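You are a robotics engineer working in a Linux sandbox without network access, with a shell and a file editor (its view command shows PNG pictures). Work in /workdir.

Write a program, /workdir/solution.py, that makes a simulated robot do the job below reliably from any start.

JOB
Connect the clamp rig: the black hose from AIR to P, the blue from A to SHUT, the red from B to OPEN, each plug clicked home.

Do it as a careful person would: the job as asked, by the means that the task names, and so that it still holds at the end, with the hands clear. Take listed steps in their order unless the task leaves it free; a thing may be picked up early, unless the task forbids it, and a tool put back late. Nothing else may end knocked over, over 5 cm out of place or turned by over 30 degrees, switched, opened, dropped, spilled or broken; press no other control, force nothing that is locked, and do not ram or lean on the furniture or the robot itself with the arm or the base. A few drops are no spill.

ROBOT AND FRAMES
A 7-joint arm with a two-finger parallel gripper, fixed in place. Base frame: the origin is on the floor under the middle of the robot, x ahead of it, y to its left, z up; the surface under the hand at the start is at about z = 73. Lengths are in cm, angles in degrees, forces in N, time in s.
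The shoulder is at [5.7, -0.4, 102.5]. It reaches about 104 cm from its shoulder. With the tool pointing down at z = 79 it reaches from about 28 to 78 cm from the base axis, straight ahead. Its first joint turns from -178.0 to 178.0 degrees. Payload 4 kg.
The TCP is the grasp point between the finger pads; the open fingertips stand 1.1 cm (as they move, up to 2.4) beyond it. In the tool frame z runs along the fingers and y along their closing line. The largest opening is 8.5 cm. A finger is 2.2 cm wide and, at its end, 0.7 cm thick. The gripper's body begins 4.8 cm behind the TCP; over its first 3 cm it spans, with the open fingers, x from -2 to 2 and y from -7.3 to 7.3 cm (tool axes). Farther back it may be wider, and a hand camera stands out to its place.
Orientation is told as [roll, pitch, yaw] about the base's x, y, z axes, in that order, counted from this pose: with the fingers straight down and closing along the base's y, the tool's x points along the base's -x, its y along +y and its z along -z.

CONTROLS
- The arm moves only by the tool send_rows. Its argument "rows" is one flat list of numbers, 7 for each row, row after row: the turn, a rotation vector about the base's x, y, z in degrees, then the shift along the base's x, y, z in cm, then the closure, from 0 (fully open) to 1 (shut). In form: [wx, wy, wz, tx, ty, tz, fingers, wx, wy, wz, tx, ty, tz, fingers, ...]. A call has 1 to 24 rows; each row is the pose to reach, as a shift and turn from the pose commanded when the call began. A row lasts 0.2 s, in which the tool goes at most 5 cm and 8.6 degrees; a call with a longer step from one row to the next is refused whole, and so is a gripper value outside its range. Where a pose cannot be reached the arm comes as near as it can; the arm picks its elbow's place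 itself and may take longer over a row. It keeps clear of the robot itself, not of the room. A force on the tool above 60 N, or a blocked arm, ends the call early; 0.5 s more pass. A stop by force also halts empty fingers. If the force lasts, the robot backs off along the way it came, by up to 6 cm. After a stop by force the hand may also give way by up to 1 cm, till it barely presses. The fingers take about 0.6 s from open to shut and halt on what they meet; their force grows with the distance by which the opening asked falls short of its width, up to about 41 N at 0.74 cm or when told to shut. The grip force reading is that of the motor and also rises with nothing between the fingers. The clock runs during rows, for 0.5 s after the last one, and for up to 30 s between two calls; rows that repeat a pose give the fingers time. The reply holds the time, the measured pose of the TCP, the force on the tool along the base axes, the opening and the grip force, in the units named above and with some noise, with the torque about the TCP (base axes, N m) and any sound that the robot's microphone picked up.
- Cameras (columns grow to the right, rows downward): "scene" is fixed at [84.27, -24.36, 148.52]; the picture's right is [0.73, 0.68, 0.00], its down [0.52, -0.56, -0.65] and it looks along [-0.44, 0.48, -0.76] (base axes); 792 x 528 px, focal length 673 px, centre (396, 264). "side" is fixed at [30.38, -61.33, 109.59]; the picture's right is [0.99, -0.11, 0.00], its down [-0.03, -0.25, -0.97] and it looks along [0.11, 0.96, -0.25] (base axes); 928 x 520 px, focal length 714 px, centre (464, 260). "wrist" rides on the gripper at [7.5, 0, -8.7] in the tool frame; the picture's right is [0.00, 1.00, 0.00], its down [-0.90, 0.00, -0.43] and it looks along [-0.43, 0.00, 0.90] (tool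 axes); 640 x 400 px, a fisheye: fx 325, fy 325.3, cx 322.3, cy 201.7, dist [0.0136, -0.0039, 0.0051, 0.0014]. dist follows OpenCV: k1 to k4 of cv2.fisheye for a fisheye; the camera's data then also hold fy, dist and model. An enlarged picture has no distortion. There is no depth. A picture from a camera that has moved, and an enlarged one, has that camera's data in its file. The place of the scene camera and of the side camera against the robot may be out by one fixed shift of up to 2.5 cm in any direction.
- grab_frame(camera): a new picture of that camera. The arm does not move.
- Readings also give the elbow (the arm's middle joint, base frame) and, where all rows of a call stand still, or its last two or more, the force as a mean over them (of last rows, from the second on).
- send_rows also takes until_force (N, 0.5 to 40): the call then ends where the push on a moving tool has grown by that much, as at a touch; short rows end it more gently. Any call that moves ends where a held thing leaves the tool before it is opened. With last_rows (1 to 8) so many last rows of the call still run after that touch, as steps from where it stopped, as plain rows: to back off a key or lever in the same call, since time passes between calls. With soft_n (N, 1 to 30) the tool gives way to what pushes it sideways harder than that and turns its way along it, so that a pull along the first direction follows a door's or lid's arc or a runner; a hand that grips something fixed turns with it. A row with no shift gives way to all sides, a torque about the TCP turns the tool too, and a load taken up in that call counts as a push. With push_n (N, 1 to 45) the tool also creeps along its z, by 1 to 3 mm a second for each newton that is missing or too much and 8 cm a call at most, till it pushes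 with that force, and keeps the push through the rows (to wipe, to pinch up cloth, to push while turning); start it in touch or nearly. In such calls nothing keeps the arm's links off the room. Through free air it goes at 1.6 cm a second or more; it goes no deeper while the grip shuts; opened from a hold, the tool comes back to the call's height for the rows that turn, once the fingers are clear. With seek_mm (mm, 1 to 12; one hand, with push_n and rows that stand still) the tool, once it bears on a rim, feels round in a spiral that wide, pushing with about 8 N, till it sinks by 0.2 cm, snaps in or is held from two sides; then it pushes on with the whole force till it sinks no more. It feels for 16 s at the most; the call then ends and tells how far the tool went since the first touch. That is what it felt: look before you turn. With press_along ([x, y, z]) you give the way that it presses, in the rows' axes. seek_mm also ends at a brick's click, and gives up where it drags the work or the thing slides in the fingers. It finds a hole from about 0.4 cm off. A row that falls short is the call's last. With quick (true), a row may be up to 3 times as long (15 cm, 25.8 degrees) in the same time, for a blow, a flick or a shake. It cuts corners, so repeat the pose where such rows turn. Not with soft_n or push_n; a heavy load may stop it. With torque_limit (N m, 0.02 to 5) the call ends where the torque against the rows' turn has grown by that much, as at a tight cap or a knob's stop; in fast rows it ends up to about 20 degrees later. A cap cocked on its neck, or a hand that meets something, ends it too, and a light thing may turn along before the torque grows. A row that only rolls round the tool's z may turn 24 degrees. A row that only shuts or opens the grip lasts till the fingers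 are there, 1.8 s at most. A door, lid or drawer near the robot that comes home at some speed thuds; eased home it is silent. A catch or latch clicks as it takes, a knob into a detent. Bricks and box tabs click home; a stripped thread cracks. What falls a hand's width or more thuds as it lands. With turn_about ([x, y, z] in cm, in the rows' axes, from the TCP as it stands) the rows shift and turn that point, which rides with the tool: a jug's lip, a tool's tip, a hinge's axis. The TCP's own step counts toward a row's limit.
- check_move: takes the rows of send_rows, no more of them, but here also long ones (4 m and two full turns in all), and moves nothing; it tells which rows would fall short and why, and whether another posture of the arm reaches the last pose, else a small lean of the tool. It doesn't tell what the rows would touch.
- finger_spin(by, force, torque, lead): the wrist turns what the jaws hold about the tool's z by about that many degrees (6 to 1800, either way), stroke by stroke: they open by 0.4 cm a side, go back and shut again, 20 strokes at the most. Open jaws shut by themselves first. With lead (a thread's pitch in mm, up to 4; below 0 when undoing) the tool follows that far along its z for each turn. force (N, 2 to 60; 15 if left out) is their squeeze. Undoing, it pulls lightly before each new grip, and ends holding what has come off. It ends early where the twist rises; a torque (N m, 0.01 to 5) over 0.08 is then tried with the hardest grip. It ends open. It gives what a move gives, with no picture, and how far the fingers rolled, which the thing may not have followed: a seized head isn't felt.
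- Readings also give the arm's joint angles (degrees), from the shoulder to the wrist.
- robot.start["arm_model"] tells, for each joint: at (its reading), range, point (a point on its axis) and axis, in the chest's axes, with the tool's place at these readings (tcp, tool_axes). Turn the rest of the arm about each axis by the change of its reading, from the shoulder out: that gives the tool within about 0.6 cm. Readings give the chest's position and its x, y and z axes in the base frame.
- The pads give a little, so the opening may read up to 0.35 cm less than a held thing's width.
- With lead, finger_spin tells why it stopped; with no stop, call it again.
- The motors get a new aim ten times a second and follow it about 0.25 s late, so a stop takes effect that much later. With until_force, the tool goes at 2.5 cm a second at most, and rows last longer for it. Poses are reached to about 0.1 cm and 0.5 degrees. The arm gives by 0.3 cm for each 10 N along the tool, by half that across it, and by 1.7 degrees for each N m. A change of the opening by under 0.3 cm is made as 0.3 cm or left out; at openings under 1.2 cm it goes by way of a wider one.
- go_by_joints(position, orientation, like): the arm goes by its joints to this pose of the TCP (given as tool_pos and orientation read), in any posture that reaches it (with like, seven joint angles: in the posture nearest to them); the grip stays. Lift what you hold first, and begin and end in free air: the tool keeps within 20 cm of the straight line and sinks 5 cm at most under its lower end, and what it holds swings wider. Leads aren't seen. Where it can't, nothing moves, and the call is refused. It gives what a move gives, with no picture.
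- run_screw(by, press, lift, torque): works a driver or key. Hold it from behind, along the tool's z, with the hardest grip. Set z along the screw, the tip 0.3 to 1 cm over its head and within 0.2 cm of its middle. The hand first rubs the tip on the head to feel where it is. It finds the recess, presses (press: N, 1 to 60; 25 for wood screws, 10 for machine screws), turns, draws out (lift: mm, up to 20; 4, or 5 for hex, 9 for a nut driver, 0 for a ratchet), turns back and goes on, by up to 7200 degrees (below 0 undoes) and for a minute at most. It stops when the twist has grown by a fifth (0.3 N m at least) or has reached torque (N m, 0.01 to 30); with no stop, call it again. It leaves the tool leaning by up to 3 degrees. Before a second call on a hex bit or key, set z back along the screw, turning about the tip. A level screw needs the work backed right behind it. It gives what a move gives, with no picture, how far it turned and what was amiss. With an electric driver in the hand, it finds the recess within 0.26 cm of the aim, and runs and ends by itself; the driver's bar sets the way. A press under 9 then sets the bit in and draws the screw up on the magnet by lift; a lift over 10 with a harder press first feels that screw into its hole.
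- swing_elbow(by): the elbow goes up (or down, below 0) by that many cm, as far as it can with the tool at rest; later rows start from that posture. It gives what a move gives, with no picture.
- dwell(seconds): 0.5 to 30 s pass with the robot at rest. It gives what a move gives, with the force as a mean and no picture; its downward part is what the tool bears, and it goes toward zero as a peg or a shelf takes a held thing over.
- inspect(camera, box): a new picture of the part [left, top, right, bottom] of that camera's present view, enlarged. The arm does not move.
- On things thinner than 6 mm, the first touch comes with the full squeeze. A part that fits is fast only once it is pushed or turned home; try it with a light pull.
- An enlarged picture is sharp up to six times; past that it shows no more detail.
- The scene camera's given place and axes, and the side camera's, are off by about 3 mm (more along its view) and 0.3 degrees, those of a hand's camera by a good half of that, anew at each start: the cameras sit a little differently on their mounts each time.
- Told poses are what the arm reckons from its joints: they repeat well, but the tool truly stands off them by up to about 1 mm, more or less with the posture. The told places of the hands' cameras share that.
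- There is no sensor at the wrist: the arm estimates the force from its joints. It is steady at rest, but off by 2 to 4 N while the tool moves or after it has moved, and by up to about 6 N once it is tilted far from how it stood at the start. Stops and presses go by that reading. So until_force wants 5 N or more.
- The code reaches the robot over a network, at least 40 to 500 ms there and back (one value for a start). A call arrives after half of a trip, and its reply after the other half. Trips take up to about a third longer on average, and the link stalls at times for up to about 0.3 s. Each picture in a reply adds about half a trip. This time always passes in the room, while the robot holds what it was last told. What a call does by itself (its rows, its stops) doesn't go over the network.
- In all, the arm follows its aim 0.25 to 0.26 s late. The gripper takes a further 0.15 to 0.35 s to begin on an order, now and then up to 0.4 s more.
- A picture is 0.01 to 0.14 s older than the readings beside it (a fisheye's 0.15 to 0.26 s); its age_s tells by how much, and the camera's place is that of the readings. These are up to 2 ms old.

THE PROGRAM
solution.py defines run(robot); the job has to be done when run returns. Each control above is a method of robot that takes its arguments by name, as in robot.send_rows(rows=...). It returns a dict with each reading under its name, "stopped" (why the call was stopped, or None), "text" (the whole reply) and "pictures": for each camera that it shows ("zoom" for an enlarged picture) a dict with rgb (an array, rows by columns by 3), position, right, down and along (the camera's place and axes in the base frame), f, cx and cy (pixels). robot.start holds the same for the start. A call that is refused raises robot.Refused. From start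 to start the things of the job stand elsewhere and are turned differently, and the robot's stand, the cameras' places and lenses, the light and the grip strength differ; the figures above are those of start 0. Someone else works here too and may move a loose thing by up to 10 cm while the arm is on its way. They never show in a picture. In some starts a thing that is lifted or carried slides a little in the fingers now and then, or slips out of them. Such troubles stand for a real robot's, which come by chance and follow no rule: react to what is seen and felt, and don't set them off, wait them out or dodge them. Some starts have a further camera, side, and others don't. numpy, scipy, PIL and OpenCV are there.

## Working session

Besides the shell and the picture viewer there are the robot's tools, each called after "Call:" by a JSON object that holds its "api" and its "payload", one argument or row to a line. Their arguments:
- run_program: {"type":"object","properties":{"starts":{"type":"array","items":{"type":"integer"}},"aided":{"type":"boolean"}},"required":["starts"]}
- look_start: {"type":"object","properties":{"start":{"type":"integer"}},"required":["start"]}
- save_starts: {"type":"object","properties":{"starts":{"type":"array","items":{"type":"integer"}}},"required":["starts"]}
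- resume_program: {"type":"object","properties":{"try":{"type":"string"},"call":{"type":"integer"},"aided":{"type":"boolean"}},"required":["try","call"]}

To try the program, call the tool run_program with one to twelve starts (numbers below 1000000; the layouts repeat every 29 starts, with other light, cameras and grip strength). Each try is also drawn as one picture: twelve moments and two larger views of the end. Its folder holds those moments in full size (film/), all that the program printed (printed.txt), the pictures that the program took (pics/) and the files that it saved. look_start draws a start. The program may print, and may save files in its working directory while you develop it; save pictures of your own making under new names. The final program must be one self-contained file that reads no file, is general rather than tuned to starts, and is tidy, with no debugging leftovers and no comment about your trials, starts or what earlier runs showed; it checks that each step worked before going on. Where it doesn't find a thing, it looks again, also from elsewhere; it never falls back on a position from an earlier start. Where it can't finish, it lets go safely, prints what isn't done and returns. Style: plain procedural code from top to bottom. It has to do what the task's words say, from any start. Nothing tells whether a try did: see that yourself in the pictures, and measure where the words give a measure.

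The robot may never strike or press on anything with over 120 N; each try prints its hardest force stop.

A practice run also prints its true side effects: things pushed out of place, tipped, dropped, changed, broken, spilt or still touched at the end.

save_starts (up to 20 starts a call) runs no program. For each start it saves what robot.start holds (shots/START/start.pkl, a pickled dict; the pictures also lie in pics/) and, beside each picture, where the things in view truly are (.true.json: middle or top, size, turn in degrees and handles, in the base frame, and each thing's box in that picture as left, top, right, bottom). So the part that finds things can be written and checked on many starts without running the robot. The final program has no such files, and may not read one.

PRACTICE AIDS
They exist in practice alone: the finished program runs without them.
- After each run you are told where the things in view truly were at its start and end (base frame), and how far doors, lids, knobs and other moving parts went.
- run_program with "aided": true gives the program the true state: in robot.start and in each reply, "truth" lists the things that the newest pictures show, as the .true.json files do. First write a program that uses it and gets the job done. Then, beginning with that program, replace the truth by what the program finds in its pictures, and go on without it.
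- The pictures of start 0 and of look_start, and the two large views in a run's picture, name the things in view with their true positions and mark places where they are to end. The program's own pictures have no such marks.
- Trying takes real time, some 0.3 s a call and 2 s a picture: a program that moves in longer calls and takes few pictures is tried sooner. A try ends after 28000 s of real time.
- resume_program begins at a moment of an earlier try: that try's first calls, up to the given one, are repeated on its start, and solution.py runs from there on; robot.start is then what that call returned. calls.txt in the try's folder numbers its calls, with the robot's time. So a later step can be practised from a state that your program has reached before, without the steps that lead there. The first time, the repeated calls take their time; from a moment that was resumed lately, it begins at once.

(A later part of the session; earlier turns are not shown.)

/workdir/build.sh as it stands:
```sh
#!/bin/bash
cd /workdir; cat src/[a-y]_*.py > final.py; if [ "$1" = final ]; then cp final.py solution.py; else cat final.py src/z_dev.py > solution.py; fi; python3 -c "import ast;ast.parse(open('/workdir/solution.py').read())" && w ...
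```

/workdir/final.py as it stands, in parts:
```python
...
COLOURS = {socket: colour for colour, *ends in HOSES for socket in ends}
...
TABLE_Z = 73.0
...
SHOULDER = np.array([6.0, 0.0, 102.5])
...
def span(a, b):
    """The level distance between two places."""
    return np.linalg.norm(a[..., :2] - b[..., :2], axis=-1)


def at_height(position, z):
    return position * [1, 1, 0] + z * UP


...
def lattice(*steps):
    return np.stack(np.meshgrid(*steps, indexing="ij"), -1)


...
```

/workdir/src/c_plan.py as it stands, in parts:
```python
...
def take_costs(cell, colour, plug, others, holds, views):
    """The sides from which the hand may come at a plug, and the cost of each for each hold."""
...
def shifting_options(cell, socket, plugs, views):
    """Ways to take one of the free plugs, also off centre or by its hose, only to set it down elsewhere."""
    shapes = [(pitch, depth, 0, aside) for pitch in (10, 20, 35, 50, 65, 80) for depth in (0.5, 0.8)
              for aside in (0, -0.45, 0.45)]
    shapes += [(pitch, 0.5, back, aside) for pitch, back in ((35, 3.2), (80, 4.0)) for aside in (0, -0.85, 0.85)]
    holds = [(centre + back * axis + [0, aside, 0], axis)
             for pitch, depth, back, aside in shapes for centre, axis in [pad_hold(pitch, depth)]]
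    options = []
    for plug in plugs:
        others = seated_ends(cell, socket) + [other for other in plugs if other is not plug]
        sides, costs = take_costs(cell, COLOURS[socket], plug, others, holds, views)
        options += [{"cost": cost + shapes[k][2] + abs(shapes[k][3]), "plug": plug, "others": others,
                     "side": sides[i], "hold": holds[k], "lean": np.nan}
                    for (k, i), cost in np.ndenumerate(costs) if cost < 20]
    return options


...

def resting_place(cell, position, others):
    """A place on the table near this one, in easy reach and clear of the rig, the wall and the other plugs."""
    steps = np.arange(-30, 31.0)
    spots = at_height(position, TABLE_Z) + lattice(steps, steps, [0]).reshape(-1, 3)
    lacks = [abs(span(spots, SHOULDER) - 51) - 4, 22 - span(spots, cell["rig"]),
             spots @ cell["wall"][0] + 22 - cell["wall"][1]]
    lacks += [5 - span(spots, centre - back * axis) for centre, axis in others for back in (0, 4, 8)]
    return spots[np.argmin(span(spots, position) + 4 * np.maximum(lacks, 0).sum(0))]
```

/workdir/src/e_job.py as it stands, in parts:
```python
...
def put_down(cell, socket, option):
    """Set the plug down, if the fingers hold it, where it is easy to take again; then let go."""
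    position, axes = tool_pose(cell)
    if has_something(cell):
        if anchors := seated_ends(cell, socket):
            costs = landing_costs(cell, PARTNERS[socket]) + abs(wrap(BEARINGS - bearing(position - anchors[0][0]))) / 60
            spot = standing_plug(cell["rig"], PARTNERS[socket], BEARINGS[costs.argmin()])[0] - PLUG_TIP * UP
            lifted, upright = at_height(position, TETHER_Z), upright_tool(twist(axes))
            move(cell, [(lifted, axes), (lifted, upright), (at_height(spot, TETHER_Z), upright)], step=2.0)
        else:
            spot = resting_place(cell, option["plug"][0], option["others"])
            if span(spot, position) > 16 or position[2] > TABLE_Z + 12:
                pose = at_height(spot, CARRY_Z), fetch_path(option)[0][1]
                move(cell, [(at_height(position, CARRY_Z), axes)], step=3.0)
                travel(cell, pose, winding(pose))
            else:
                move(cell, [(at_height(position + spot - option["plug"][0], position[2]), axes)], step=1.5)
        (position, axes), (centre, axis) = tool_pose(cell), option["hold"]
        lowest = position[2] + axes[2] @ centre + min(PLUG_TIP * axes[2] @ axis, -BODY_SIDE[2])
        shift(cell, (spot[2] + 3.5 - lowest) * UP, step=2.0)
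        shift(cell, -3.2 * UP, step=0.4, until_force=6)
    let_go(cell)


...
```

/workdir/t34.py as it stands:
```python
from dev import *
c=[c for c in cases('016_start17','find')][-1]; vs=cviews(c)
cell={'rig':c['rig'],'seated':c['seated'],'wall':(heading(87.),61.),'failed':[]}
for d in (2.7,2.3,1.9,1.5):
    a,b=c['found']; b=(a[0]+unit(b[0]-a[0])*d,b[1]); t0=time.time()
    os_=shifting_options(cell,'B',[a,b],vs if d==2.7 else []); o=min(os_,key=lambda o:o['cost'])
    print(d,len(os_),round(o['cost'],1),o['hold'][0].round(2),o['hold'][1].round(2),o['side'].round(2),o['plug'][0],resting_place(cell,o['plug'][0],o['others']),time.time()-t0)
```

```bash
cd /workdir; cat src/z_dev.py; cat lg.sh; cat dev.py; cat m.py
```

```text
# ================= DEV LOGGING (not in the final program)
import time as _time
np.set_printoptions(suppress=True, linewidth=200)
_D = {"calls": 0, "pics": 0, "t": 0, "truth": {}, "all": {}, "cell": None, "cpu": _time.process_time()}
def _desc(pl):
    c, a = pl; return f"{(c+0.25*a).round(2)} y{wrap(bearing(a)-90):.0f} t{angle_between(a,-UP):.0f}"
import pickle as _pickle
def _log(*a):
    with open("log.txt", "a") as f: print(f"[{_D['calls']} p{_D['pics']} {_D['t']:.0f}s]", *a, file=f)
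def _case(kind, views, **kw):
    cell = _D["cell"]
    with open("cases.pkl", "ab") as f:
        _pickle.dump(dict(kw, kind=kind, views=[(v["k"], v["scale"], v["eye"].copy(), v["tool"]) for v in views], rig=cell["rig"], seated=set(cell["seated"]), truth=list(_D["all"].values())), f)
def _true(colour, near):
    ts = [t for t in _D["truth"].get("list", []) if t["name"] == colour + " plug"]
    if not ts: return ""
    t = min(ts, key=lambda t: np.linalg.norm(np.array(t["centre"]) - near))
    return f"| true {t['centre']} y{t.get('yaw')} t{t.get('tilt')}"
class _Proxy:
    def __init__(self, robot): self._r = robot; self.start = robot.start; self.Refused = robot.Refused
    def __getattr__(self, name):
        def call(**kw):
            try: r = getattr(self._r, name)(**kw)
            except self.Refused as e: _log("REFUSED", name, str(e)[:200], kw if name == "go_by_joints" else ""); raise
            _D["calls"] += 1; _D["pics"] += len(r.get("pictures") or {})
            _D["t"] = r.get("time_s", _D["t"])
            if r.get("truth") and r.get("pictures"): _D["truth"]["list"] = r["truth"]; _D["all"][_D["pics"] % 3] = r["truth"]
            if name == "check_move" and "every row is in reach" not in r["text"]: _log("CHECK", r["text"][:260].replace("\n", " "))
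            elif name == "go_by_joints":
                if r["stopped"] or abs(np.array(r["joint angles"]) - kw["like"])[[0, 2, 4, 6]].max() > 20: _log("JOINTS", r["stopped"], r["joint angles"], np.rint(kw["like"]))
            elif name == "send_rows" and (r["stopped"] or "out of reach" in r["text"]):
                _log("STOP", (r["stopped"] or "out of reach")[:90], r["tool_pos"], r["force"], r["joint angles"])
            if r.get("heard") and r["heard"] != "snap": _log("HEARD", r["heard"])
            return r
        return call
def _wrap(name, after):
    f = globals()[name]
    def g(*a, **k):
        r = f(*a, **k); after(r, *a, **k); return r
    globals()[name] = g
def _hold(h): return f"{h[0].round(2)} a{np.degrees(np.arctan2(h[1][0],h[1][2])):.1f} s{np.degrees(h[1][1]):.1f}"
def _loc(p):
    rig = _D["cell"]["rig"]; return ((p - rig[:3]) @ turn(rig[3] * UP)).round(1)
def _q(cell): return f"q{np.rint(cell['reply']['joint angles']).astype(int)}"
_marks = []
_wrap("look", lambda r, *a: r.update(k=_D["pics"]))
_wrap("guess_plugs", lambda r, v, colour, middle, reach, height, *a: _case("wide", v, colour=colour, middle=middle) if reach > 20 else None)
_wrap("new_cell", lambda r, *a: _D.update(cell=r))
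_wrap("fit_plug", lambda r, *a: (_marks.append(round(float(r[1]), 2)), _D.update(fit=r)))
_wrap("find_wall", lambda r, *a: _log("wall", r and (round(float(bearing(r[0]))), round(float(r[1]), 1))))
_wrap("search_rig", lambda r, v, *a: _D.update(rigmark=(r[0].round(2), round(float(r[1]), 2))))
_wrap("fit_rig", lambda r, *a: _log("fit_rig", r.round(2), [(t["centre"], t["yaw"]) for t in _D["truth"].get("list", []) if "rig" in t["name"]]))
_seen = []
_f0 = shows_seated
def shows_seated(cell, views, socket):
    colour, expected = COLOURS[socket], seated_plug(cell["rig"], socket)
    _case("seated", views, socket=socket); r = _f0(cell, views, socket); off, mark = _D["seat"]
    _seen.append(f"{socket} {mark:.1f} z{off[2]:.2f} xy{np.hypot(*off[:2]):.2f}{'' if r else ' NO'};"); return r
_wrap("fit_seated", lambda r, *a: _D.update(seat=r))
def _rig(r, cell): _log("check_rig", _D.get("rigmark"), *sorted(_seen)); _seen.clear()
_wrap("check_rig", _rig)
def _found(r, views, colour, *a):
    _case("find", views, colour=colour, args=a, found=r)
    _log("find", colour, sorted(_marks[-12:])[::-1][:6], *[f"\n      {_desc(p)} loc{_loc(p[0])} {_true(colour, p[0])}" for p in r]); _marks.clear()
_wrap("find_plugs", _found)
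def _take(r, cell, colour, o):
    rig = cell["rig"]
    _log("take", r, f"cost {o['cost']:.1f} {_hold(o['hold'])} side{(o['side'] @ turn(rig[3]*UP)).round(1)} L{wrap(o['lean']-rig[3]):.0f} w{o.get('wind',0):.0f} spin{o.get('spin',0):.0f} arc{o.get('arc',0):.0f}",
         "near", _marks[-1:], "width", cell["reply"]["width"], cell["reply"]["finger_force"], _q(cell), _true(colour, o["plug"][0])); _marks.clear()
_wrap("take", _take)
def _held(r, view, colour, e):
    _case("held", [view], colour=colour, expected=e, found=r)
    p, R = view["tool"]; q = (p + R @ r[0][0], R @ r[0][1]); _log("  held", _hold(r[0]), f"m{r[1]:.1f}", _desc(q), _true(colour, q[0]))
_wrap("fit_held", _held)
_wrap("fit_socket", lambda r, v, top: _case("socket", v, top=top, found=r) or _log("  socket", r[0].round(2), (r[0] - top).round(2), "loc", ((r[0] - _D["cell"]["rig"][:3]) @ turn(_D["cell"]["rig"][3] * UP)).round(2), f"m{r[1]:.2f}"))
_f1 = push_home
def push_home(cell, mouth):
    tr = []; f = globals()["move"]
    def m(c, *a, **k):
        r = f(c, *a, **k); tr.append((round(float(mouth[0][2] - c["reply"]["tool_pos"][2]), 2), c["reply"]["force"][2])); return r
    f0 = cell["reply"]["force"]; globals()["move"] = m; r = _f1(cell, mouth); globals()["move"] = f
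    _log("  push", r, f0, tr, cell["reply"]["force"], _q(cell)); return r
_wrap("line_up", lambda r, c, s, h, lean, *a: _log("  line_up", r, "from", lean) if r != lean else None)
_wrap("put_down", lambda r, *a: _log("put_down"))
_wrap("relocate", lambda r, *a: _log("relocate"))
_wrap("connect", lambda r, cell, socket, *a: _log("== connect", socket, socket in cell["seated"], f"cpu {_time.process_time()-_D['cpu']:.0f}"))
_run = run
def run(robot):
    p = _Proxy(robot)
    if robot.start["time_s"] > 0:
        a = p.grab_frame(camera="scene"); b = p.grab_frame(camera="wrist")
        p.start = dict(b, pictures={"scene": a["pictures"]["scene"], "wrist": b["pictures"]["wrist"]})
        _wrap("new_cell", lambda r, *a: r.update(seated=set(COLOURS)))
    _run(p)
#!/bin/bash
# lg.sh RUNPATTERN : only the unusual lines
for d in /workdir/runs/$1; do echo "## $(basename $d) $(tail -1 $d/log.txt | cut -c1-200)"; grep -E "STOP|REFUSED|HEARD|take False|push False|connect .* False|relocate|put_down| NO;|wall None|line_up None|CHECK" $d/log.txt | cut -c1-${2:-200}; done
import numpy as np,cv2,json,glob,os,sys,time,pickle
from mont import mont
np.set_printoptions(suppress=True,linewidth=160)
src=''.join(open(f).read() for f in sorted(glob.glob('/workdir/src/[a-y]_*.py')))
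exec(compile(src,'src','exec'))
import geo
def pic(run,n):
    f=glob.glob(f'/workdir/runs/{run}*/pics/{n:03d}_*.png')[0]; return geo.load(f)
def overlay(p,items,crop=None,up=1):
    v=view_of(p,30); im=cv2.cvtColor(p['rgb'],cv2.COLOR_RGB2BGR)
    im=cv2.resize(im,None,fx=up,fy=up,interpolation=cv2.INTER_CUBIC); allp=[]
    for model,c,a in items:
        uv=(project(v,edge_points(v,model,c,a)[0])+0.5)*up-0.5; allp.append(uv)
        for q in uv: cv2.circle(im,tuple(np.clip(np.rint(q*4),-9999,99999).astype(int).tolist()),4,(0,255,0),-1,cv2.LINE_AA,2)
    if crop and allp:
        m=np.vstack(allp); m=((m.min(0)+m.max(0))/2).astype(int); im=cv2.getRectSubPix(im,(crop,crop),(float(m[0]),float(m[1])))
    return im
def desc(pl):
    c,a=pl; return f"{(c+0.25*a).round(2)} yaw {wrap(bearing(a)-90):.1f} tilt {angle_between(a,-UP):.1f}"
_s0=pickle.load(open('/workdir/shots/0/start.pkl','rb'))
_R0=Rotation.from_euler('xyz',_s0['orientation'],degrees=True).as_matrix()@TOOL_DOWN
_v0=view_of(_s0['pictures']['wrist'],30); MOUNT=(_R0.T@(_v0['eye']-_s0['tool_pos']),_v0['axes']@_R0)
def tview(p,d=13.5):
    v=view_of(p,d); R=v['axes'].T@MOUNT[1]; v['tool']=(v['eye']-R@MOUNT[0],R); return v
def rundir(run): return sorted(glob.glob(f'/workdir/runs/{run}*'))[0]
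def pfile(run,k): return [f for f in sorted(glob.glob(rundir(run)+'/pics/*.png'),key=lambda f:int(f.split('/')[-1].split('_')[0])) if '/000_' not in f][k-1]
def pk(run,k): return geo.load(pfile(run,k))

def cases(pattern,kind):
    for d in sorted(glob.glob(f'/workdir/runs/{pattern}')):
        if not os.path.exists(d+'/cases.pkl'): continue
        f=open(d+'/cases.pkl','rb'); run=d.split('/')[-1]
        while True:
            try: c=pickle.load(f)
            except EOFError: break
            if c['kind']==kind: c['run']=run; yield c
def rundir(run): return f'/workdir/runs/{run}' if os.path.isdir(f'/workdir/runs/{run}') else sorted(glob.glob(f'/workdir/runs/{run}*'))[0]
def cviews(c):
    out=[]
    for k,scale,eye,tool in c['views']:
        p=pk(c['run'],k); v=view_of(p,p['f']/scale); v['eye']=eye; v['tool']=tool; v['k']=k; out.append(v)
    return out
def ctruth(c,colour):
    ts={}
    for l in c['truth']:
        for t in l:
            if t['name']==colour+' plug' and all(np.linalg.norm(np.array(t['centre'])-k)>0.5 for k in ts): ts[tuple(t['centre'])]=t
    return list(ts.values())
from dev import *
run,cols,W=sys.argv[1],int(sys.argv[2]),int(sys.argv[3])
mont([pfile(run,int(k)) for k in sys.argv[4:]],'tmp/a.png',cols,W)
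```

```bash
cd /workdir; ./build.sh; ls runs | tail -15; cat runs/016_start17/log.txt | cut -c1-220 | tail -30; sed -n 178,190p runs/016_start17/calls.txt | cut -c1-160
```

```text
1314 solution.py
015_start22
015_start28
015_start6
016_start10
016_start11
016_start12
016_start13
016_start17
016_start22
016_start3
016_start4
016_start5
016_start7
016_start8
016_start9
[268 p83 521s] == connect B False cpu 49
[275 p86 537s] check_rig (array([ 44.51,  -2.45,  72.4 , 297.39]), 0.66) A 4.4 z0.05 xy0.11; AIR 4.0 z0.02 xy0.12; P 4.5 z0.01 xy0.07; SHUT 4.5 z0.05 xy0.04;
[282 p89 546s] wall (87, 61.0)
[289 p92 557s] find red [4.67, 4.67, 4.67, 4.67, 4.59, 4.59] 
      [38.48 38.43 73.66] y84 t91 loc[-38.8  13.9   0.7] | true [38.4, 38.3, 73.7] y85.0 t90 
      [38.06 35.76 73.84] y82 t98 loc[-36.6  12.3   0.8] | true [38.0, 35.7, 73.9] y90.0 t98
[289 p92 557s] relocate
[289 p92 557s] == connect B False cpu 56
[296 p95 572s] check_rig (array([ 44.5 ,  -2.42,  72.38, 297.46]), 0.66) A 4.5 z0.02 xy0.12; AIR 4.1 z0.02 xy0.10; P 4.6 z-0.00 xy0.07; SHUT 4.6 z0.02 xy0.03;
[303 p98 582s] wall (87, 61.0)
[310 p101 592s] find red [4.62, 4.62, 4.62, 4.62, 4.53, 4.53] 
      [38.5  38.42 73.75] y84 t91 loc[-38.8  13.9   0.7] | true [38.4, 38.3, 73.7] y85.0 t90 
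      [38.08 35.75 73.9 ] y82 t98 loc[-36.6  12.3   0.9] | true [38.0, 35.7, 73.9] y90.0 t98
[310 p101 592s] relocate
[310 p101 592s] == connect B False cpu 62
[317 p104 607s] check_rig (array([ 44.5 ,  -2.45,  72.42, 297.4 ]), 0.66) A 4.5 z0.06 xy0.11; AIR 4.0 z0.05 xy0.11; P 4.5 z0.03 xy0.06; SHUT 4.4 z0.05 xy0.02;
[324 p107 616s] wall (87, 61.0)
[331 p110 627s] find red [4.67, 4.67, 4.67, 4.58, 4.58, 4.58] 
      [38.5  38.42 73.72] y84 t90 loc[-38.8  13.9   0.7] | true [38.4, 38.3, 73.7] y85.0 t90 
      [38.08 35.74 73.89] y82 t97 loc[-36.6  12.3   0.9] | true [38.0, 35.7, 73.9] y90.0 t98
[331 p110 627s] relocate
[331 p110 627s] == connect B False cpu 68
[338 p113 642s] check_rig (array([ 44.5 ,  -2.44,  72.41, 297.34]), 0.66) A 4.4 z0.03 xy0.12; AIR 4.0 z0.04 xy0.11; P 4.4 z0.25 xy0.07; SHUT 4.5 z0.05 xy0.03;
[345 p116 651s] wall (87, 61.0)
[352 p119 662s] find red [4.65, 4.65, 4.65, 4.65, 4.55, 4.55] 
      [38.53 38.42 73.7 ] y84 t89 loc[-38.8  13.9   0.7] | true [38.4, 38.3, 73.7] y85.0 t90 
      [38.09 35.73 73.92] y83 t99 loc[-36.6  12.3   0.9] | true [38.0, 35.7, 73.9] y90.0 t98
[352 p119 662s] relocate
[352 p119 662s] == connect B False cpu 74
[359 p122 677s] check_rig (array([ 44.49,  -2.44,  72.4 , 297.33]), 0.66) A 4.4 z0.04 xy0.11; AIR 3.9 z0.03 xy0.11; P 4.4 z0.03 xy0.07; SHUT 4.4 z0.05 xy0.02;
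178 373.5 s send_rows
179 374.6 s send_rows
180 375.6 s send_rows
181 376.8 s send_rows
182 379.1 s send_rows
183 380.7 s send_rows
184 382.8 s send_rows
185 387.9 s go_by_joints
186 389.9 s send_rows
187 390.2 s inspect
188 392.7 s send_rows
189 393.0 s inspect
190 395.4 s send_rows
```

Call:
{"api": "resume_program", "payload": {
  "try": "016_start17",
  "call": 184,
  "aided": true
}}

```text
start 17: the program crashed; ended at 384 s after 2 calls; force stops 0; side effects: none; picture: runs/017_start17/film.png
truly, at the start (base frame, cm): black hose middle [36.8, 23.5, 73.5]; black plug middle [47.1, 20.4, 73.7], turned -73.0 degrees; black plug middle [45.2, 17.0, 73.7], turned -119.0 degrees; blue hose middle [45.9, 28.7, 74.6]; blue plug middle [36.4, 22.8, 73.7], turned 98.0 degrees; blue plug middle [35.2, 30.3, 73.7], turned 95.0 degrees; red hose middle [47.0, 32.5, 73.9]; red plug middle [36.5, 34.4, 73.8], turned 77.0 degrees; red plug middle [38.0, 38.2, 73.7], turned 69.0 degrees; clamp rig middle [44.3, -2.6, 76.6], turned -63.0 degrees
truly, at the end (base frame, cm): black hose middle [38.7, 1.4, 90.5]; black plug middle [39.1, 5.9, 80.1], turned 93.0 degrees; black plug middle [38.7, -2.5, 80.1], turned -159.0 degrees; blue hose middle [43.5, -0.4, 89.3]; blue plug middle [47.1, 3.3, 80.7], turned 176.0 degrees; blue plug middle [40.9, -6.7, 80.1], turned -26.0 degrees; red hose middle [48.5, 35.4, 73.5]; red plug middle [38.0, 35.7, 73.9], turned 90.0 degrees; red plug middle [38.4, 38.3, 73.7], turned 85.0 degrees; clamp rig middle [44.3, -2.6, 76.6], turned -63.0 degrees
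Traceback (most recent call last):
  File "solution.py", line 1314, in run
    _run(p)
    ~~~~^^^
  File "solution.py", line 1204, in run
    cell = new_cell(robot)
  File "solution.py", line 1259, in g
    r = f(*a, **k); after(r, *a, **k); return r
  File "solution.py", line 1259, in g
    r = f(*a, **k); after(r, *a, **k); return r
  File "solution.py", line 815, in new_cell
    position, axes = tool_pose(cell)
                     ~~~~~~~~~^^^^^^
  File "solution.py", line 822, in tool_pose
    axes = Rotation.from_euler("xyz", cell["reply"]["orientation"], degrees=True).as_matrix()
                                      ~~~~~~~~~~~~~^^^^^^^^^^^^^^^
KeyError: 'orientation'
```

```bash
cd /workdir; sed -i 's/p.start = dict(b, pictures=/p.start = dict(p.dwell(seconds=0.5), pictures=/' src/z_dev.py; ./build.sh
```

```text
1314 solution.py
```

Call:
{"api": "resume_program", "payload": {
  "try": "016_start17",
  "call": 184,
  "aided": true
}}

```text
start 17: the program ran to its end; ended at 1092 s after 323 calls; force stops 0; side effects: none; picture: runs/018_start17/film.png
truly, at the start (base frame, cm): black hose middle [36.8, 23.5, 73.5]; black plug middle [47.1, 20.4, 73.7], turned -73.0 degrees; black plug middle [45.2, 17.0, 73.7], turned -119.0 degrees; blue hose middle [45.9, 28.7, 74.6]; blue plug middle [36.4, 22.8, 73.7], turned 98.0 degrees; blue plug middle [35.2, 30.3, 73.7], turned 95.0 degrees; red hose middle [47.0, 32.5, 73.9]; red plug middle [36.5, 34.4, 73.8], turned 77.0 degrees; red plug middle [38.0, 38.2, 73.7], turned 69.0 degrees; clamp rig middle [44.3, -2.6, 76.6], turned -63.0 degrees
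truly, at the end (base frame, cm): black hose middle [38.7, 1.4, 90.5]; black plug middle [39.1, 5.9, 80.1], turned 94.0 degrees; black plug middle [38.7, -2.5, 80.1], turned -159.0 degrees; blue hose middle [43.5, -0.5, 89.3]; blue plug middle [47.1, 3.3, 80.7], turned 175.0 degrees; blue plug middle [40.9, -6.7, 80.1], turned -26.0 degrees; red hose middle [46.8, -6.3, 89.6]; red plug middle [43.1, -11.0, 80.1], turned 143.0 degrees; red plug middle [51.2, -4.7, 80.7], turned -72.0 degrees; clamp rig middle [44.3, -2.6, 76.6], turned -63.0 degrees
All six plugs are clicked home.
```

```bash
cd /workdir; cut -c1-250 runs/018_start17/log.txt
```

```text
[11 p6 399s] fit_rig [ 44.41  -2.42  73.08 297.72] [([44.3, -2.6, 76.6], -63.0)]
[18 p9 410s] check_rig (array([ 44.5 ,  -2.42,  72.98, 297.3 ]), 0.66) A 4.3 z0.06 xy0.11; AIR 4.0 z0.01 xy0.12; B 0.0 z-0.32 xy0.46 NO; B 0.0 z-0.69 xy0.37 NO; OPEN 0.0 z-0.35 xy0.02 NO; OPEN 0.0 z-0.78 xy0.46 NO; P 4.5 z0.04 xy0.06; SHUT 4.6 z0.03 
[25 p12 420s] wall (89, 59.7)
[32 p15 430s] find red [4.72, 4.72, 4.72, 4.72, 4.65, 4.65] 
      [38.5  38.42 73.72] y84 t91 loc[-38.8  14.    0.7] | true [38.4, 38.3, 73.7] y85.0 t90 
      [38.08 35.74 73.9 ] y82 t98 loc[-36.6  12.3   0.9] | true [38.0, 35.7, 73.9] y90.0 t98
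[40 p16 460s] take True cost 7.7 [ 3.42 -0.85  2.72] a80.0 s0.0 side[0. 0. 1.] Lnan w0 spin0 arc0 near [5.07] width 0.52 23.7 q[ 42  48   0  76  -9  64 137] | true [38.4, 38.3, 73.7] y85.0 t90
[46 p16 472s] put_down
[46 p16 472s] relocate
[46 p16 472s] == connect B False cpu 9
[53 p19 488s] check_rig (array([ 44.5 ,  -2.45,  72.87, 297.39]), 0.66) A 4.5 z0.01 xy0.10; AIR 4.0 z0.01 xy0.14; P 4.5 z-0.02 xy0.06; SHUT 4.5 z0.01 xy0.06;
[60 p22 498s] wall (92, 58.0)
[67 p25 508s] find red [4.74, 4.74, 4.74, 4.74, 4.67, 4.67] 
      [33.75 38.38 73.72] y84 t90 loc[-40.9   9.7   0.7] | true [33.7, 38.3, 73.7] y84.0 t90 
      [33.26 35.75 73.86] y84 t97 loc[-38.8   8.1   0.8] | true [33.2, 35.7, 73.8] y89.0 t96
[75 p26 538s] take True cost 5.8 [1.04 0.   4.62] a35.0 s0.0 side[0. 0. 1.] Lnan w0 spin0 arc0 near [5.04] width 0.48 23.7 q[ 29  73  -8  47 -26 105 143] | true [33.7, 38.3, 73.7] y84.0 t90
[76 p26 541s] STOP out of reach [44.22, 37.31, 81.95] [0.4, 2.1, 2.0] [22.7, 86.0, -39.7, 21.1, 1.0, 117.7, 131.0]
[80 p26 548s] STOP out of reach [45.54, 36.99, 76.73] [-0.1, -0.4, 1.0] [24.3, 90.9, -28.9, 15.0, -6.2, 117.3, 136.2]
[82 p26 554s] put_down
[82 p26 554s] relocate
[82 p26 554s] == connect B False cpu 17
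[89 p29 570s] check_rig (array([ 44.5 ,  -2.44,  72.88, 297.38]), 0.66) A 4.3 z-0.01 xy0.11; AIR 3.8 z-0.01 xy0.12; P 4.3 z-0.01 xy0.06; SHUT 4.4 z-0.01 xy0.03;
[96 p32 580s] wall (88, 61.5)
[103 p35 591s] find red [4.62, 4.62, 4.59, 4.59, 4.59, 4.59] 
      [39.59 38.02 73.72] y81 t92 loc[-37.9  14.7   0.7] | true [39.5, 38.0, 73.7] y82.0 t90 
      [38.46 36.22 73.89] y77 t97 loc[-36.8  12.9   0.9] | true [38.4, 36.2, 73.9] y84.0 t96
[111 p36 621s] take True cost 5.8 [3.42 0.   2.72] a80.0 s0.0 side[0. 0. 1.] Lnan w0 spin0 arc0 near [5.15] width 0.56 23.7 q[ 40  48   0  77 -10  63 136] | true [39.5, 38.0, 73.7] y82.0 t90
[117 p36 633s] put_down
[117 p36 633s] relocate
[117 p36 633s] == connect B False cpu 25
[124 p39 650s] check_rig (array([ 44.49,  -2.46,  72.9 , 297.43]), 0.66) A 4.5 z0.03 xy0.09; AIR 4.0 z0.01 xy0.13; P 4.5 z-0.01 xy0.04; SHUT 4.6 z0.03 xy0.05;
[131 p42 660s] wall (90, 59.0)
[138 p45 670s] find red [4.4, 4.4, 4.4, 4.31, 4.31, 3.1] 
      [33.81 38.25 73.72] y81 t91 loc[-40.8   9.7   0.7] | true [33.7, 38.1, 73.7] y81.0 t90 
      [33.22 36.66 73.89] y74 t98 loc[-39.6   8.4   0.9] | true [33.2, 36.5, 73.8] y80.0 t96
[146 p46 700s] take True cost 6.3 [ 1.04 -0.85  4.62] a35.0 s0.0 side[0. 0. 1.] Lnan w0 spin0 arc0 near [4.84] width 0.52 24.1 q[ 28  72  -8  48 -27 103 142] | true [33.7, 38.1, 73.7] y81.0 t90
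[147 p46 702s] STOP out of reach [45.14, 37.22, 81.95] [-0.2, 0.2, 2.2] [22.4, 86.1, -34.8, 19.7, -4.2, 117.8, 130.7]
[151 p46 710s] STOP out of reach [45.66, 37.05, 76.18] [1.0, -0.9, 1.4] [23.4, 93.1, -39.1, 12.9, 2.2, 117.9, 133.4]
[153 p46 714s] put_down
[153 p46 714s] relocate
[153 p46 714s] == connect B False cpu 33
[160 p49 730s] check_rig (array([ 44.49,  -2.43,  72.91, 297.34]), 0.66) A 4.5 z0.04 xy0.11; AIR 4.0 z0.03 xy0.11; P 4.5 z0.03 xy0.06; SHUT 4.6 z0.04 xy0.02;
[167 p52 740s] wall (89, 60.1)
[174 p55 751s] find red [4.64, 4.64, 4.64, 4.59, 4.58, 4.58] 
      [40.65 38.19 73.68] y79 t91 loc[-37.5  15.8   0.7] | true [40.6, 38.1, 73.7] y80.0 t90 
      [39.31 36.44 73.84] y74 t98 loc[-36.6  13.7   0.8] | true [39.2, 36.4, 73.9] y81.0 t96
[182 p56 780s] take True cost 4.9 [3.42 0.   2.72] a80.0 s0.0 side[0. 0. 1.] Lnan w0 spin0 arc0 near [5.19] width 0.56 23.5 q[ 40  49   1  76 -11  64 136] | true [40.6, 38.1, 73.7] y80.0 t90
[188 p56 792s] put_down
[188 p56 792s] relocate
[188 p56 792s] == connect B False cpu 41
[195 p59 809s] check_rig (array([ 44.5 ,  -2.42,  72.89, 297.38]), 0.66) A 4.4 z0.03 xy0.13; AIR 4.0 z0.04 xy0.13; P 4.4 z0.02 xy0.09; SHUT 4.5 z0.03 xy0.05;
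[202 p62 818s] wall (88, 60.7)
[209 p65 829s] find red [4.74, 4.74, 4.74, 4.65, 4.65, 4.65] 
      [34.77 37.42 73.72] y76 t91 loc[-39.6  10.2   0.7] | true [34.7, 37.3, 73.7] y77.0 t90 
      [33.59 34.07 73.83] y79 t97 loc[-37.2   7.6   0.8] | true [33.5, 34.0, 73.8] y85.0 t96
[217 p66 859s] take True cost 2.4 [-0.52  0.45  2.02] a80.0 s0.0 side[0.1 0.1 1. ] Lnan w0 spin0 arc0 near [4.75] width 1.36 23.6 q[ 35  40  -9  96 -10  54 133] | true [33.5, 34.0, 73.8] y85.0 t96
[223 p66 871s] put_down
[223 p66 871s] relocate
[223 p66 871s] == connect B False cpu 49
[230 p69 888s] check_rig (array([ 44.46,  -2.43,  72.85, 297.38]), 0.66) A 4.5 z0.02 xy0.09; AIR 4.0 z-0.00 xy0.10; P 4.5 z-0.02 xy0.04; SHUT 4.6 z0.01 xy0.03;
[237 p72 897s] wall (88, 60.1)
[244 p75 908s] find red [4.7, 4.7, 4.7, 4.7, 4.64, 4.64] 
      [41.81 36.21 73.67] y69 t91 loc[-35.2  15.8   0.7] | true [41.8, 36.1, 73.7] y70.0 t90 
      [40.42 30.61 73.82] y80 t98 loc[-30.9  12.    0.8] | true [40.4, 30.5, 73.9] y87.0 t97
[255 p76 949s] take True cost 3.0 [-0.75  0.    2.08] a45.0 s0.0 side[0.1 0.1 1. ] L-28 w50 spin100 arc0 near [4.95] width 1.4 23.5 q[ 19  70 -11  53 -19 102 146] | true [40.4, 30.5, 73.9] y87.0 t97
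[260 p77 973s]   held [-0.7   0.18  1.95] a45.2 s-0.6 m10.0 [ 43.04 -10.99  86.83] y-104 t0 | true [43.0, -11.0, 86.8] y140.0 t0
[264 p79 979s]   held [-0.71  0.18  1.96] a45.0 s-0.3 m8.6 [ 43.26 -10.9   82.41] y41 t0 | true [43.3, -10.9, 82.4] y141.0 t0
[264 p79 979s]   socket [ 43.04 -10.9   78.98] [-0.09  0.04 -0.02] loc [ 6.87 -5.16  5.98] m0.53
[266 p79 984s] STOP stopped in row 6: the force on the tool changed by as much as was asked; the commanded pos [43.15, -12.83, 81.8] [1.5, -0.3, 4.6] [-31.2, 51.5, 19.3, 94.2, -43.1, 80.7, -16.8]
[272 p79 991s]   push True [2.5, -1.3, 2.4] [(0.57, 4.6), (0.58, 10.9), (0.69, 15.7), (0.78, 20.5), (0.89, 25.3), (1.24, 22.8), (1.23, 7.8)] [1.8, -3.0, 7.8] q[-32  52  19  94 -43  80 -16]
[275 p79 997s] == connect B True cpu 57
[282 p82 1010s] check_rig (array([ 44.5 ,  -2.45,  72.84, 297.52]), 0.65) A 4.4 z0.02 xy0.10; AIR 3.9 z0.02 xy0.13; B 4.5 z0.03 xy0.04; P 4.4 z-0.00 xy0.07; SHUT 4.5 z0.03 xy0.05;
[289 p85 1021s] find red [4.41, 2.18, 2.1, 2.08, 1.97, 1.32] 
      [ 37.24 -11.85  75.21] y-112 t8 loc[  5.  -10.8   2.5] | true [37.2, -12.0, 75.2] y130.0 t8
[298 p86 1046s] take True cost 2.6 [-0.45  0.    1.96] a39.0 s0.0 side[ 0.5 -0.8 -0. ] L102 w273 spin157 arc209 near [4.85] width 1.4 23.9 q[-79  41 -18 124 -40  42 -18] | true [37.2, -12.0, 75.2] y130.0 t8
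[302 p87 1056s]   held [-0.37  0.18  1.82] a39.7 s0.4 m9.5 [51.53 -4.57 87.38] y-92 t1 | true [51.4, -4.6, 87.4] y-71.0 t1
[306 p89 1062s]   held [-0.39  0.18  1.84] a40.2 s0.4 m8.7 [51.25 -4.53 82.94] y-66 t0 | true [51.1, -4.6, 83.0] y-70.0 t1
[306 p89 1062s]   socket [51.23 -4.74 79.47] [-0.1  -0.14 -0.13] loc [5.23 4.95 6.47] m0.52
[312 p89 1071s]   push True [-0.2, -2.0, 0.9] [(0.54, 7.7), (0.59, 11.4), (0.69, 16.0), (1.13, 12.8), (1.12, 7.1)] [2.4, -1.9, 7.1] q[  2  61 -13  64  28  94  19]
[315 p89 1077s] == connect OPEN True cpu 61
[322 p92 1089s] check_rig (array([ 44.43,  -2.47,  72.73, 297.43]), 0.6) A 4.3 z0.04 xy0.10; AIR 3.9 z0.02 xy0.13; B 4.5 z0.08 xy0.06; OPEN 4.3 z0.12 xy0.11; P 4.4 z0.05 xy0.06; SHUT 4.3 z0.06 xy0.04;
```

View /workdir/runs/018_start17/film.png

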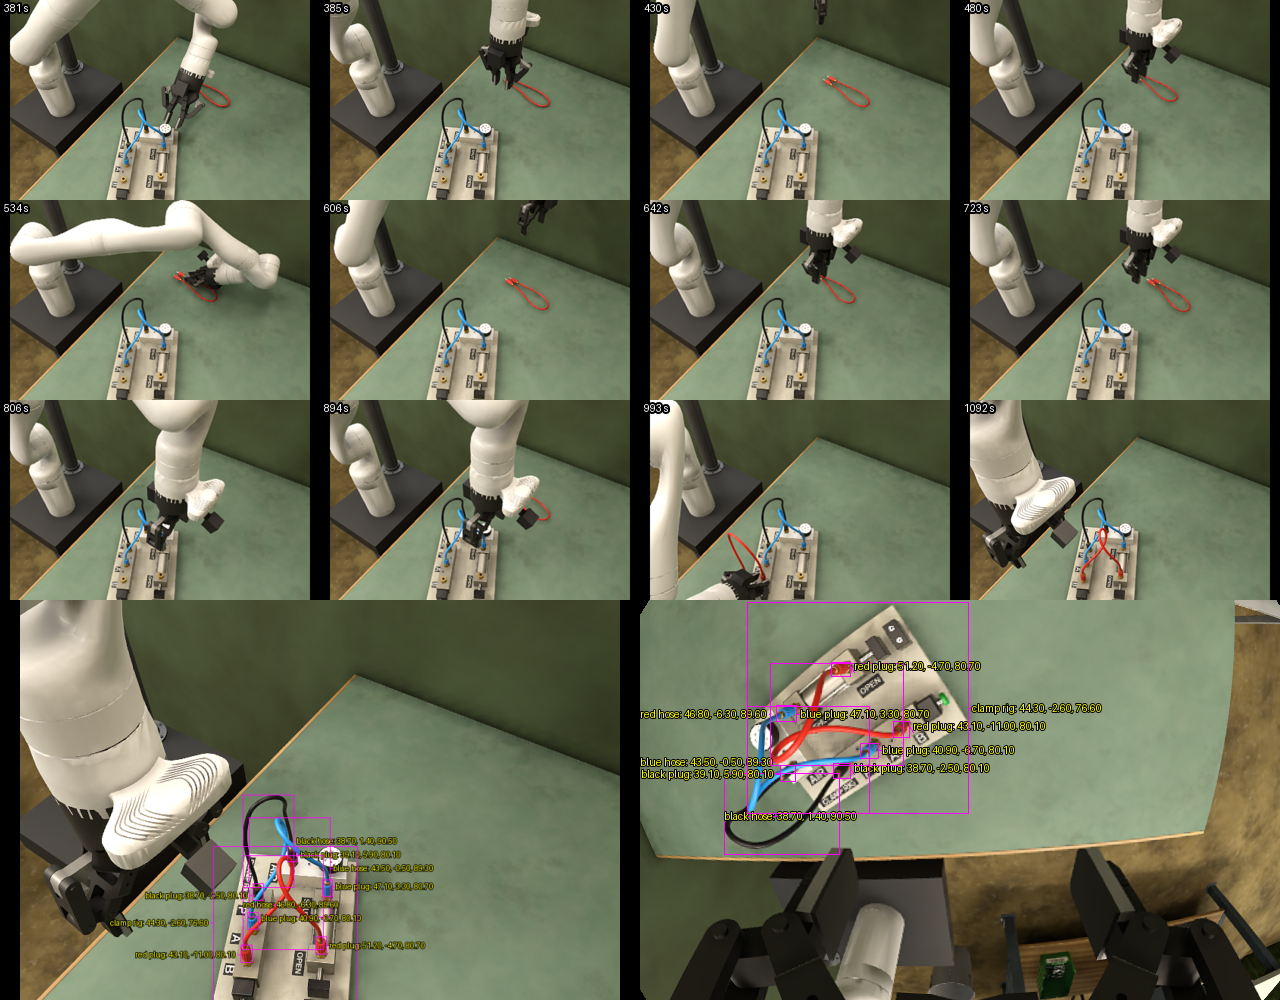

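```bash
cd /workdir; python3 - <<'E'
import re
p='src/c_plan.py'; s=open(p).read()
old=s[s.index("def resting_place"):]
new='''def resting_place(cell, plug, others):
    """A place on the table beside the plug, in easy reach and clear of the rig, the wall and the other plugs."""
    steps = np.arange(-30, 31.0)
    spots = at_height(plug[0], TABLE_Z) + lattice(steps, steps, [0]).reshape(-1, 3)
    lacks = [abs(span(spots, SHOULDER) - 51) - 5, 22 - span(spots, cell["rig"]),
             spots @ cell["wall"][0] + 22 - cell["wall"][1]]
    lacks += [6 - span(spots, centre + ahead * axis) for centre, axis in [plug, *others] for ahead in range(-8, 9, 4)]
    return spots[np.argmin(span(spots, plug[0]) + 4 * np.maximum(lacks, 0).sum(0))]
'''
s=s.replace(old,new)
s=s.replace('''        sides, costs = take_costs(cell, COLOURS[socket], plug, others, holds, views)
        options +=''','''        sides, costs = take_costs(cell, COLOURS[socket], plug, others, holds, views)
        costs += min(span(resting_place(cell, plug, others), plug[0]), 12) / 2 - 3
        options +=''')
open(p,'w').write(s)
p='src/e_job.py'; s=open(p).read()
s=s.replace('resting_place(cell, option["plug"][0], option["others"])','resting_place(cell, option["plug"], option["others"])')
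open(p,'w').write(s)
E
grep -n "resting_place" src/*.py t34.py; ./build.sh
```

```text
src/c_plan.py:302:        costs += min(span(resting_place(cell, plug, others), plug[0]), 12) / 2 - 3
src/c_plan.py:338:def resting_place(cell, plug, others):
src/e_job.py:128:            spot = resting_place(cell, option["plug"], option["others"])
t34.py:7:    print(d,len(os_),round(o['cost'],1),o['hold'][0].round(2),o['hold'][1].round(2),o['side'].round(2),o['plug'][0],resting_place(cell,o['plug'][0],o['others']),time.time()-t0)
1314 solution.py
```

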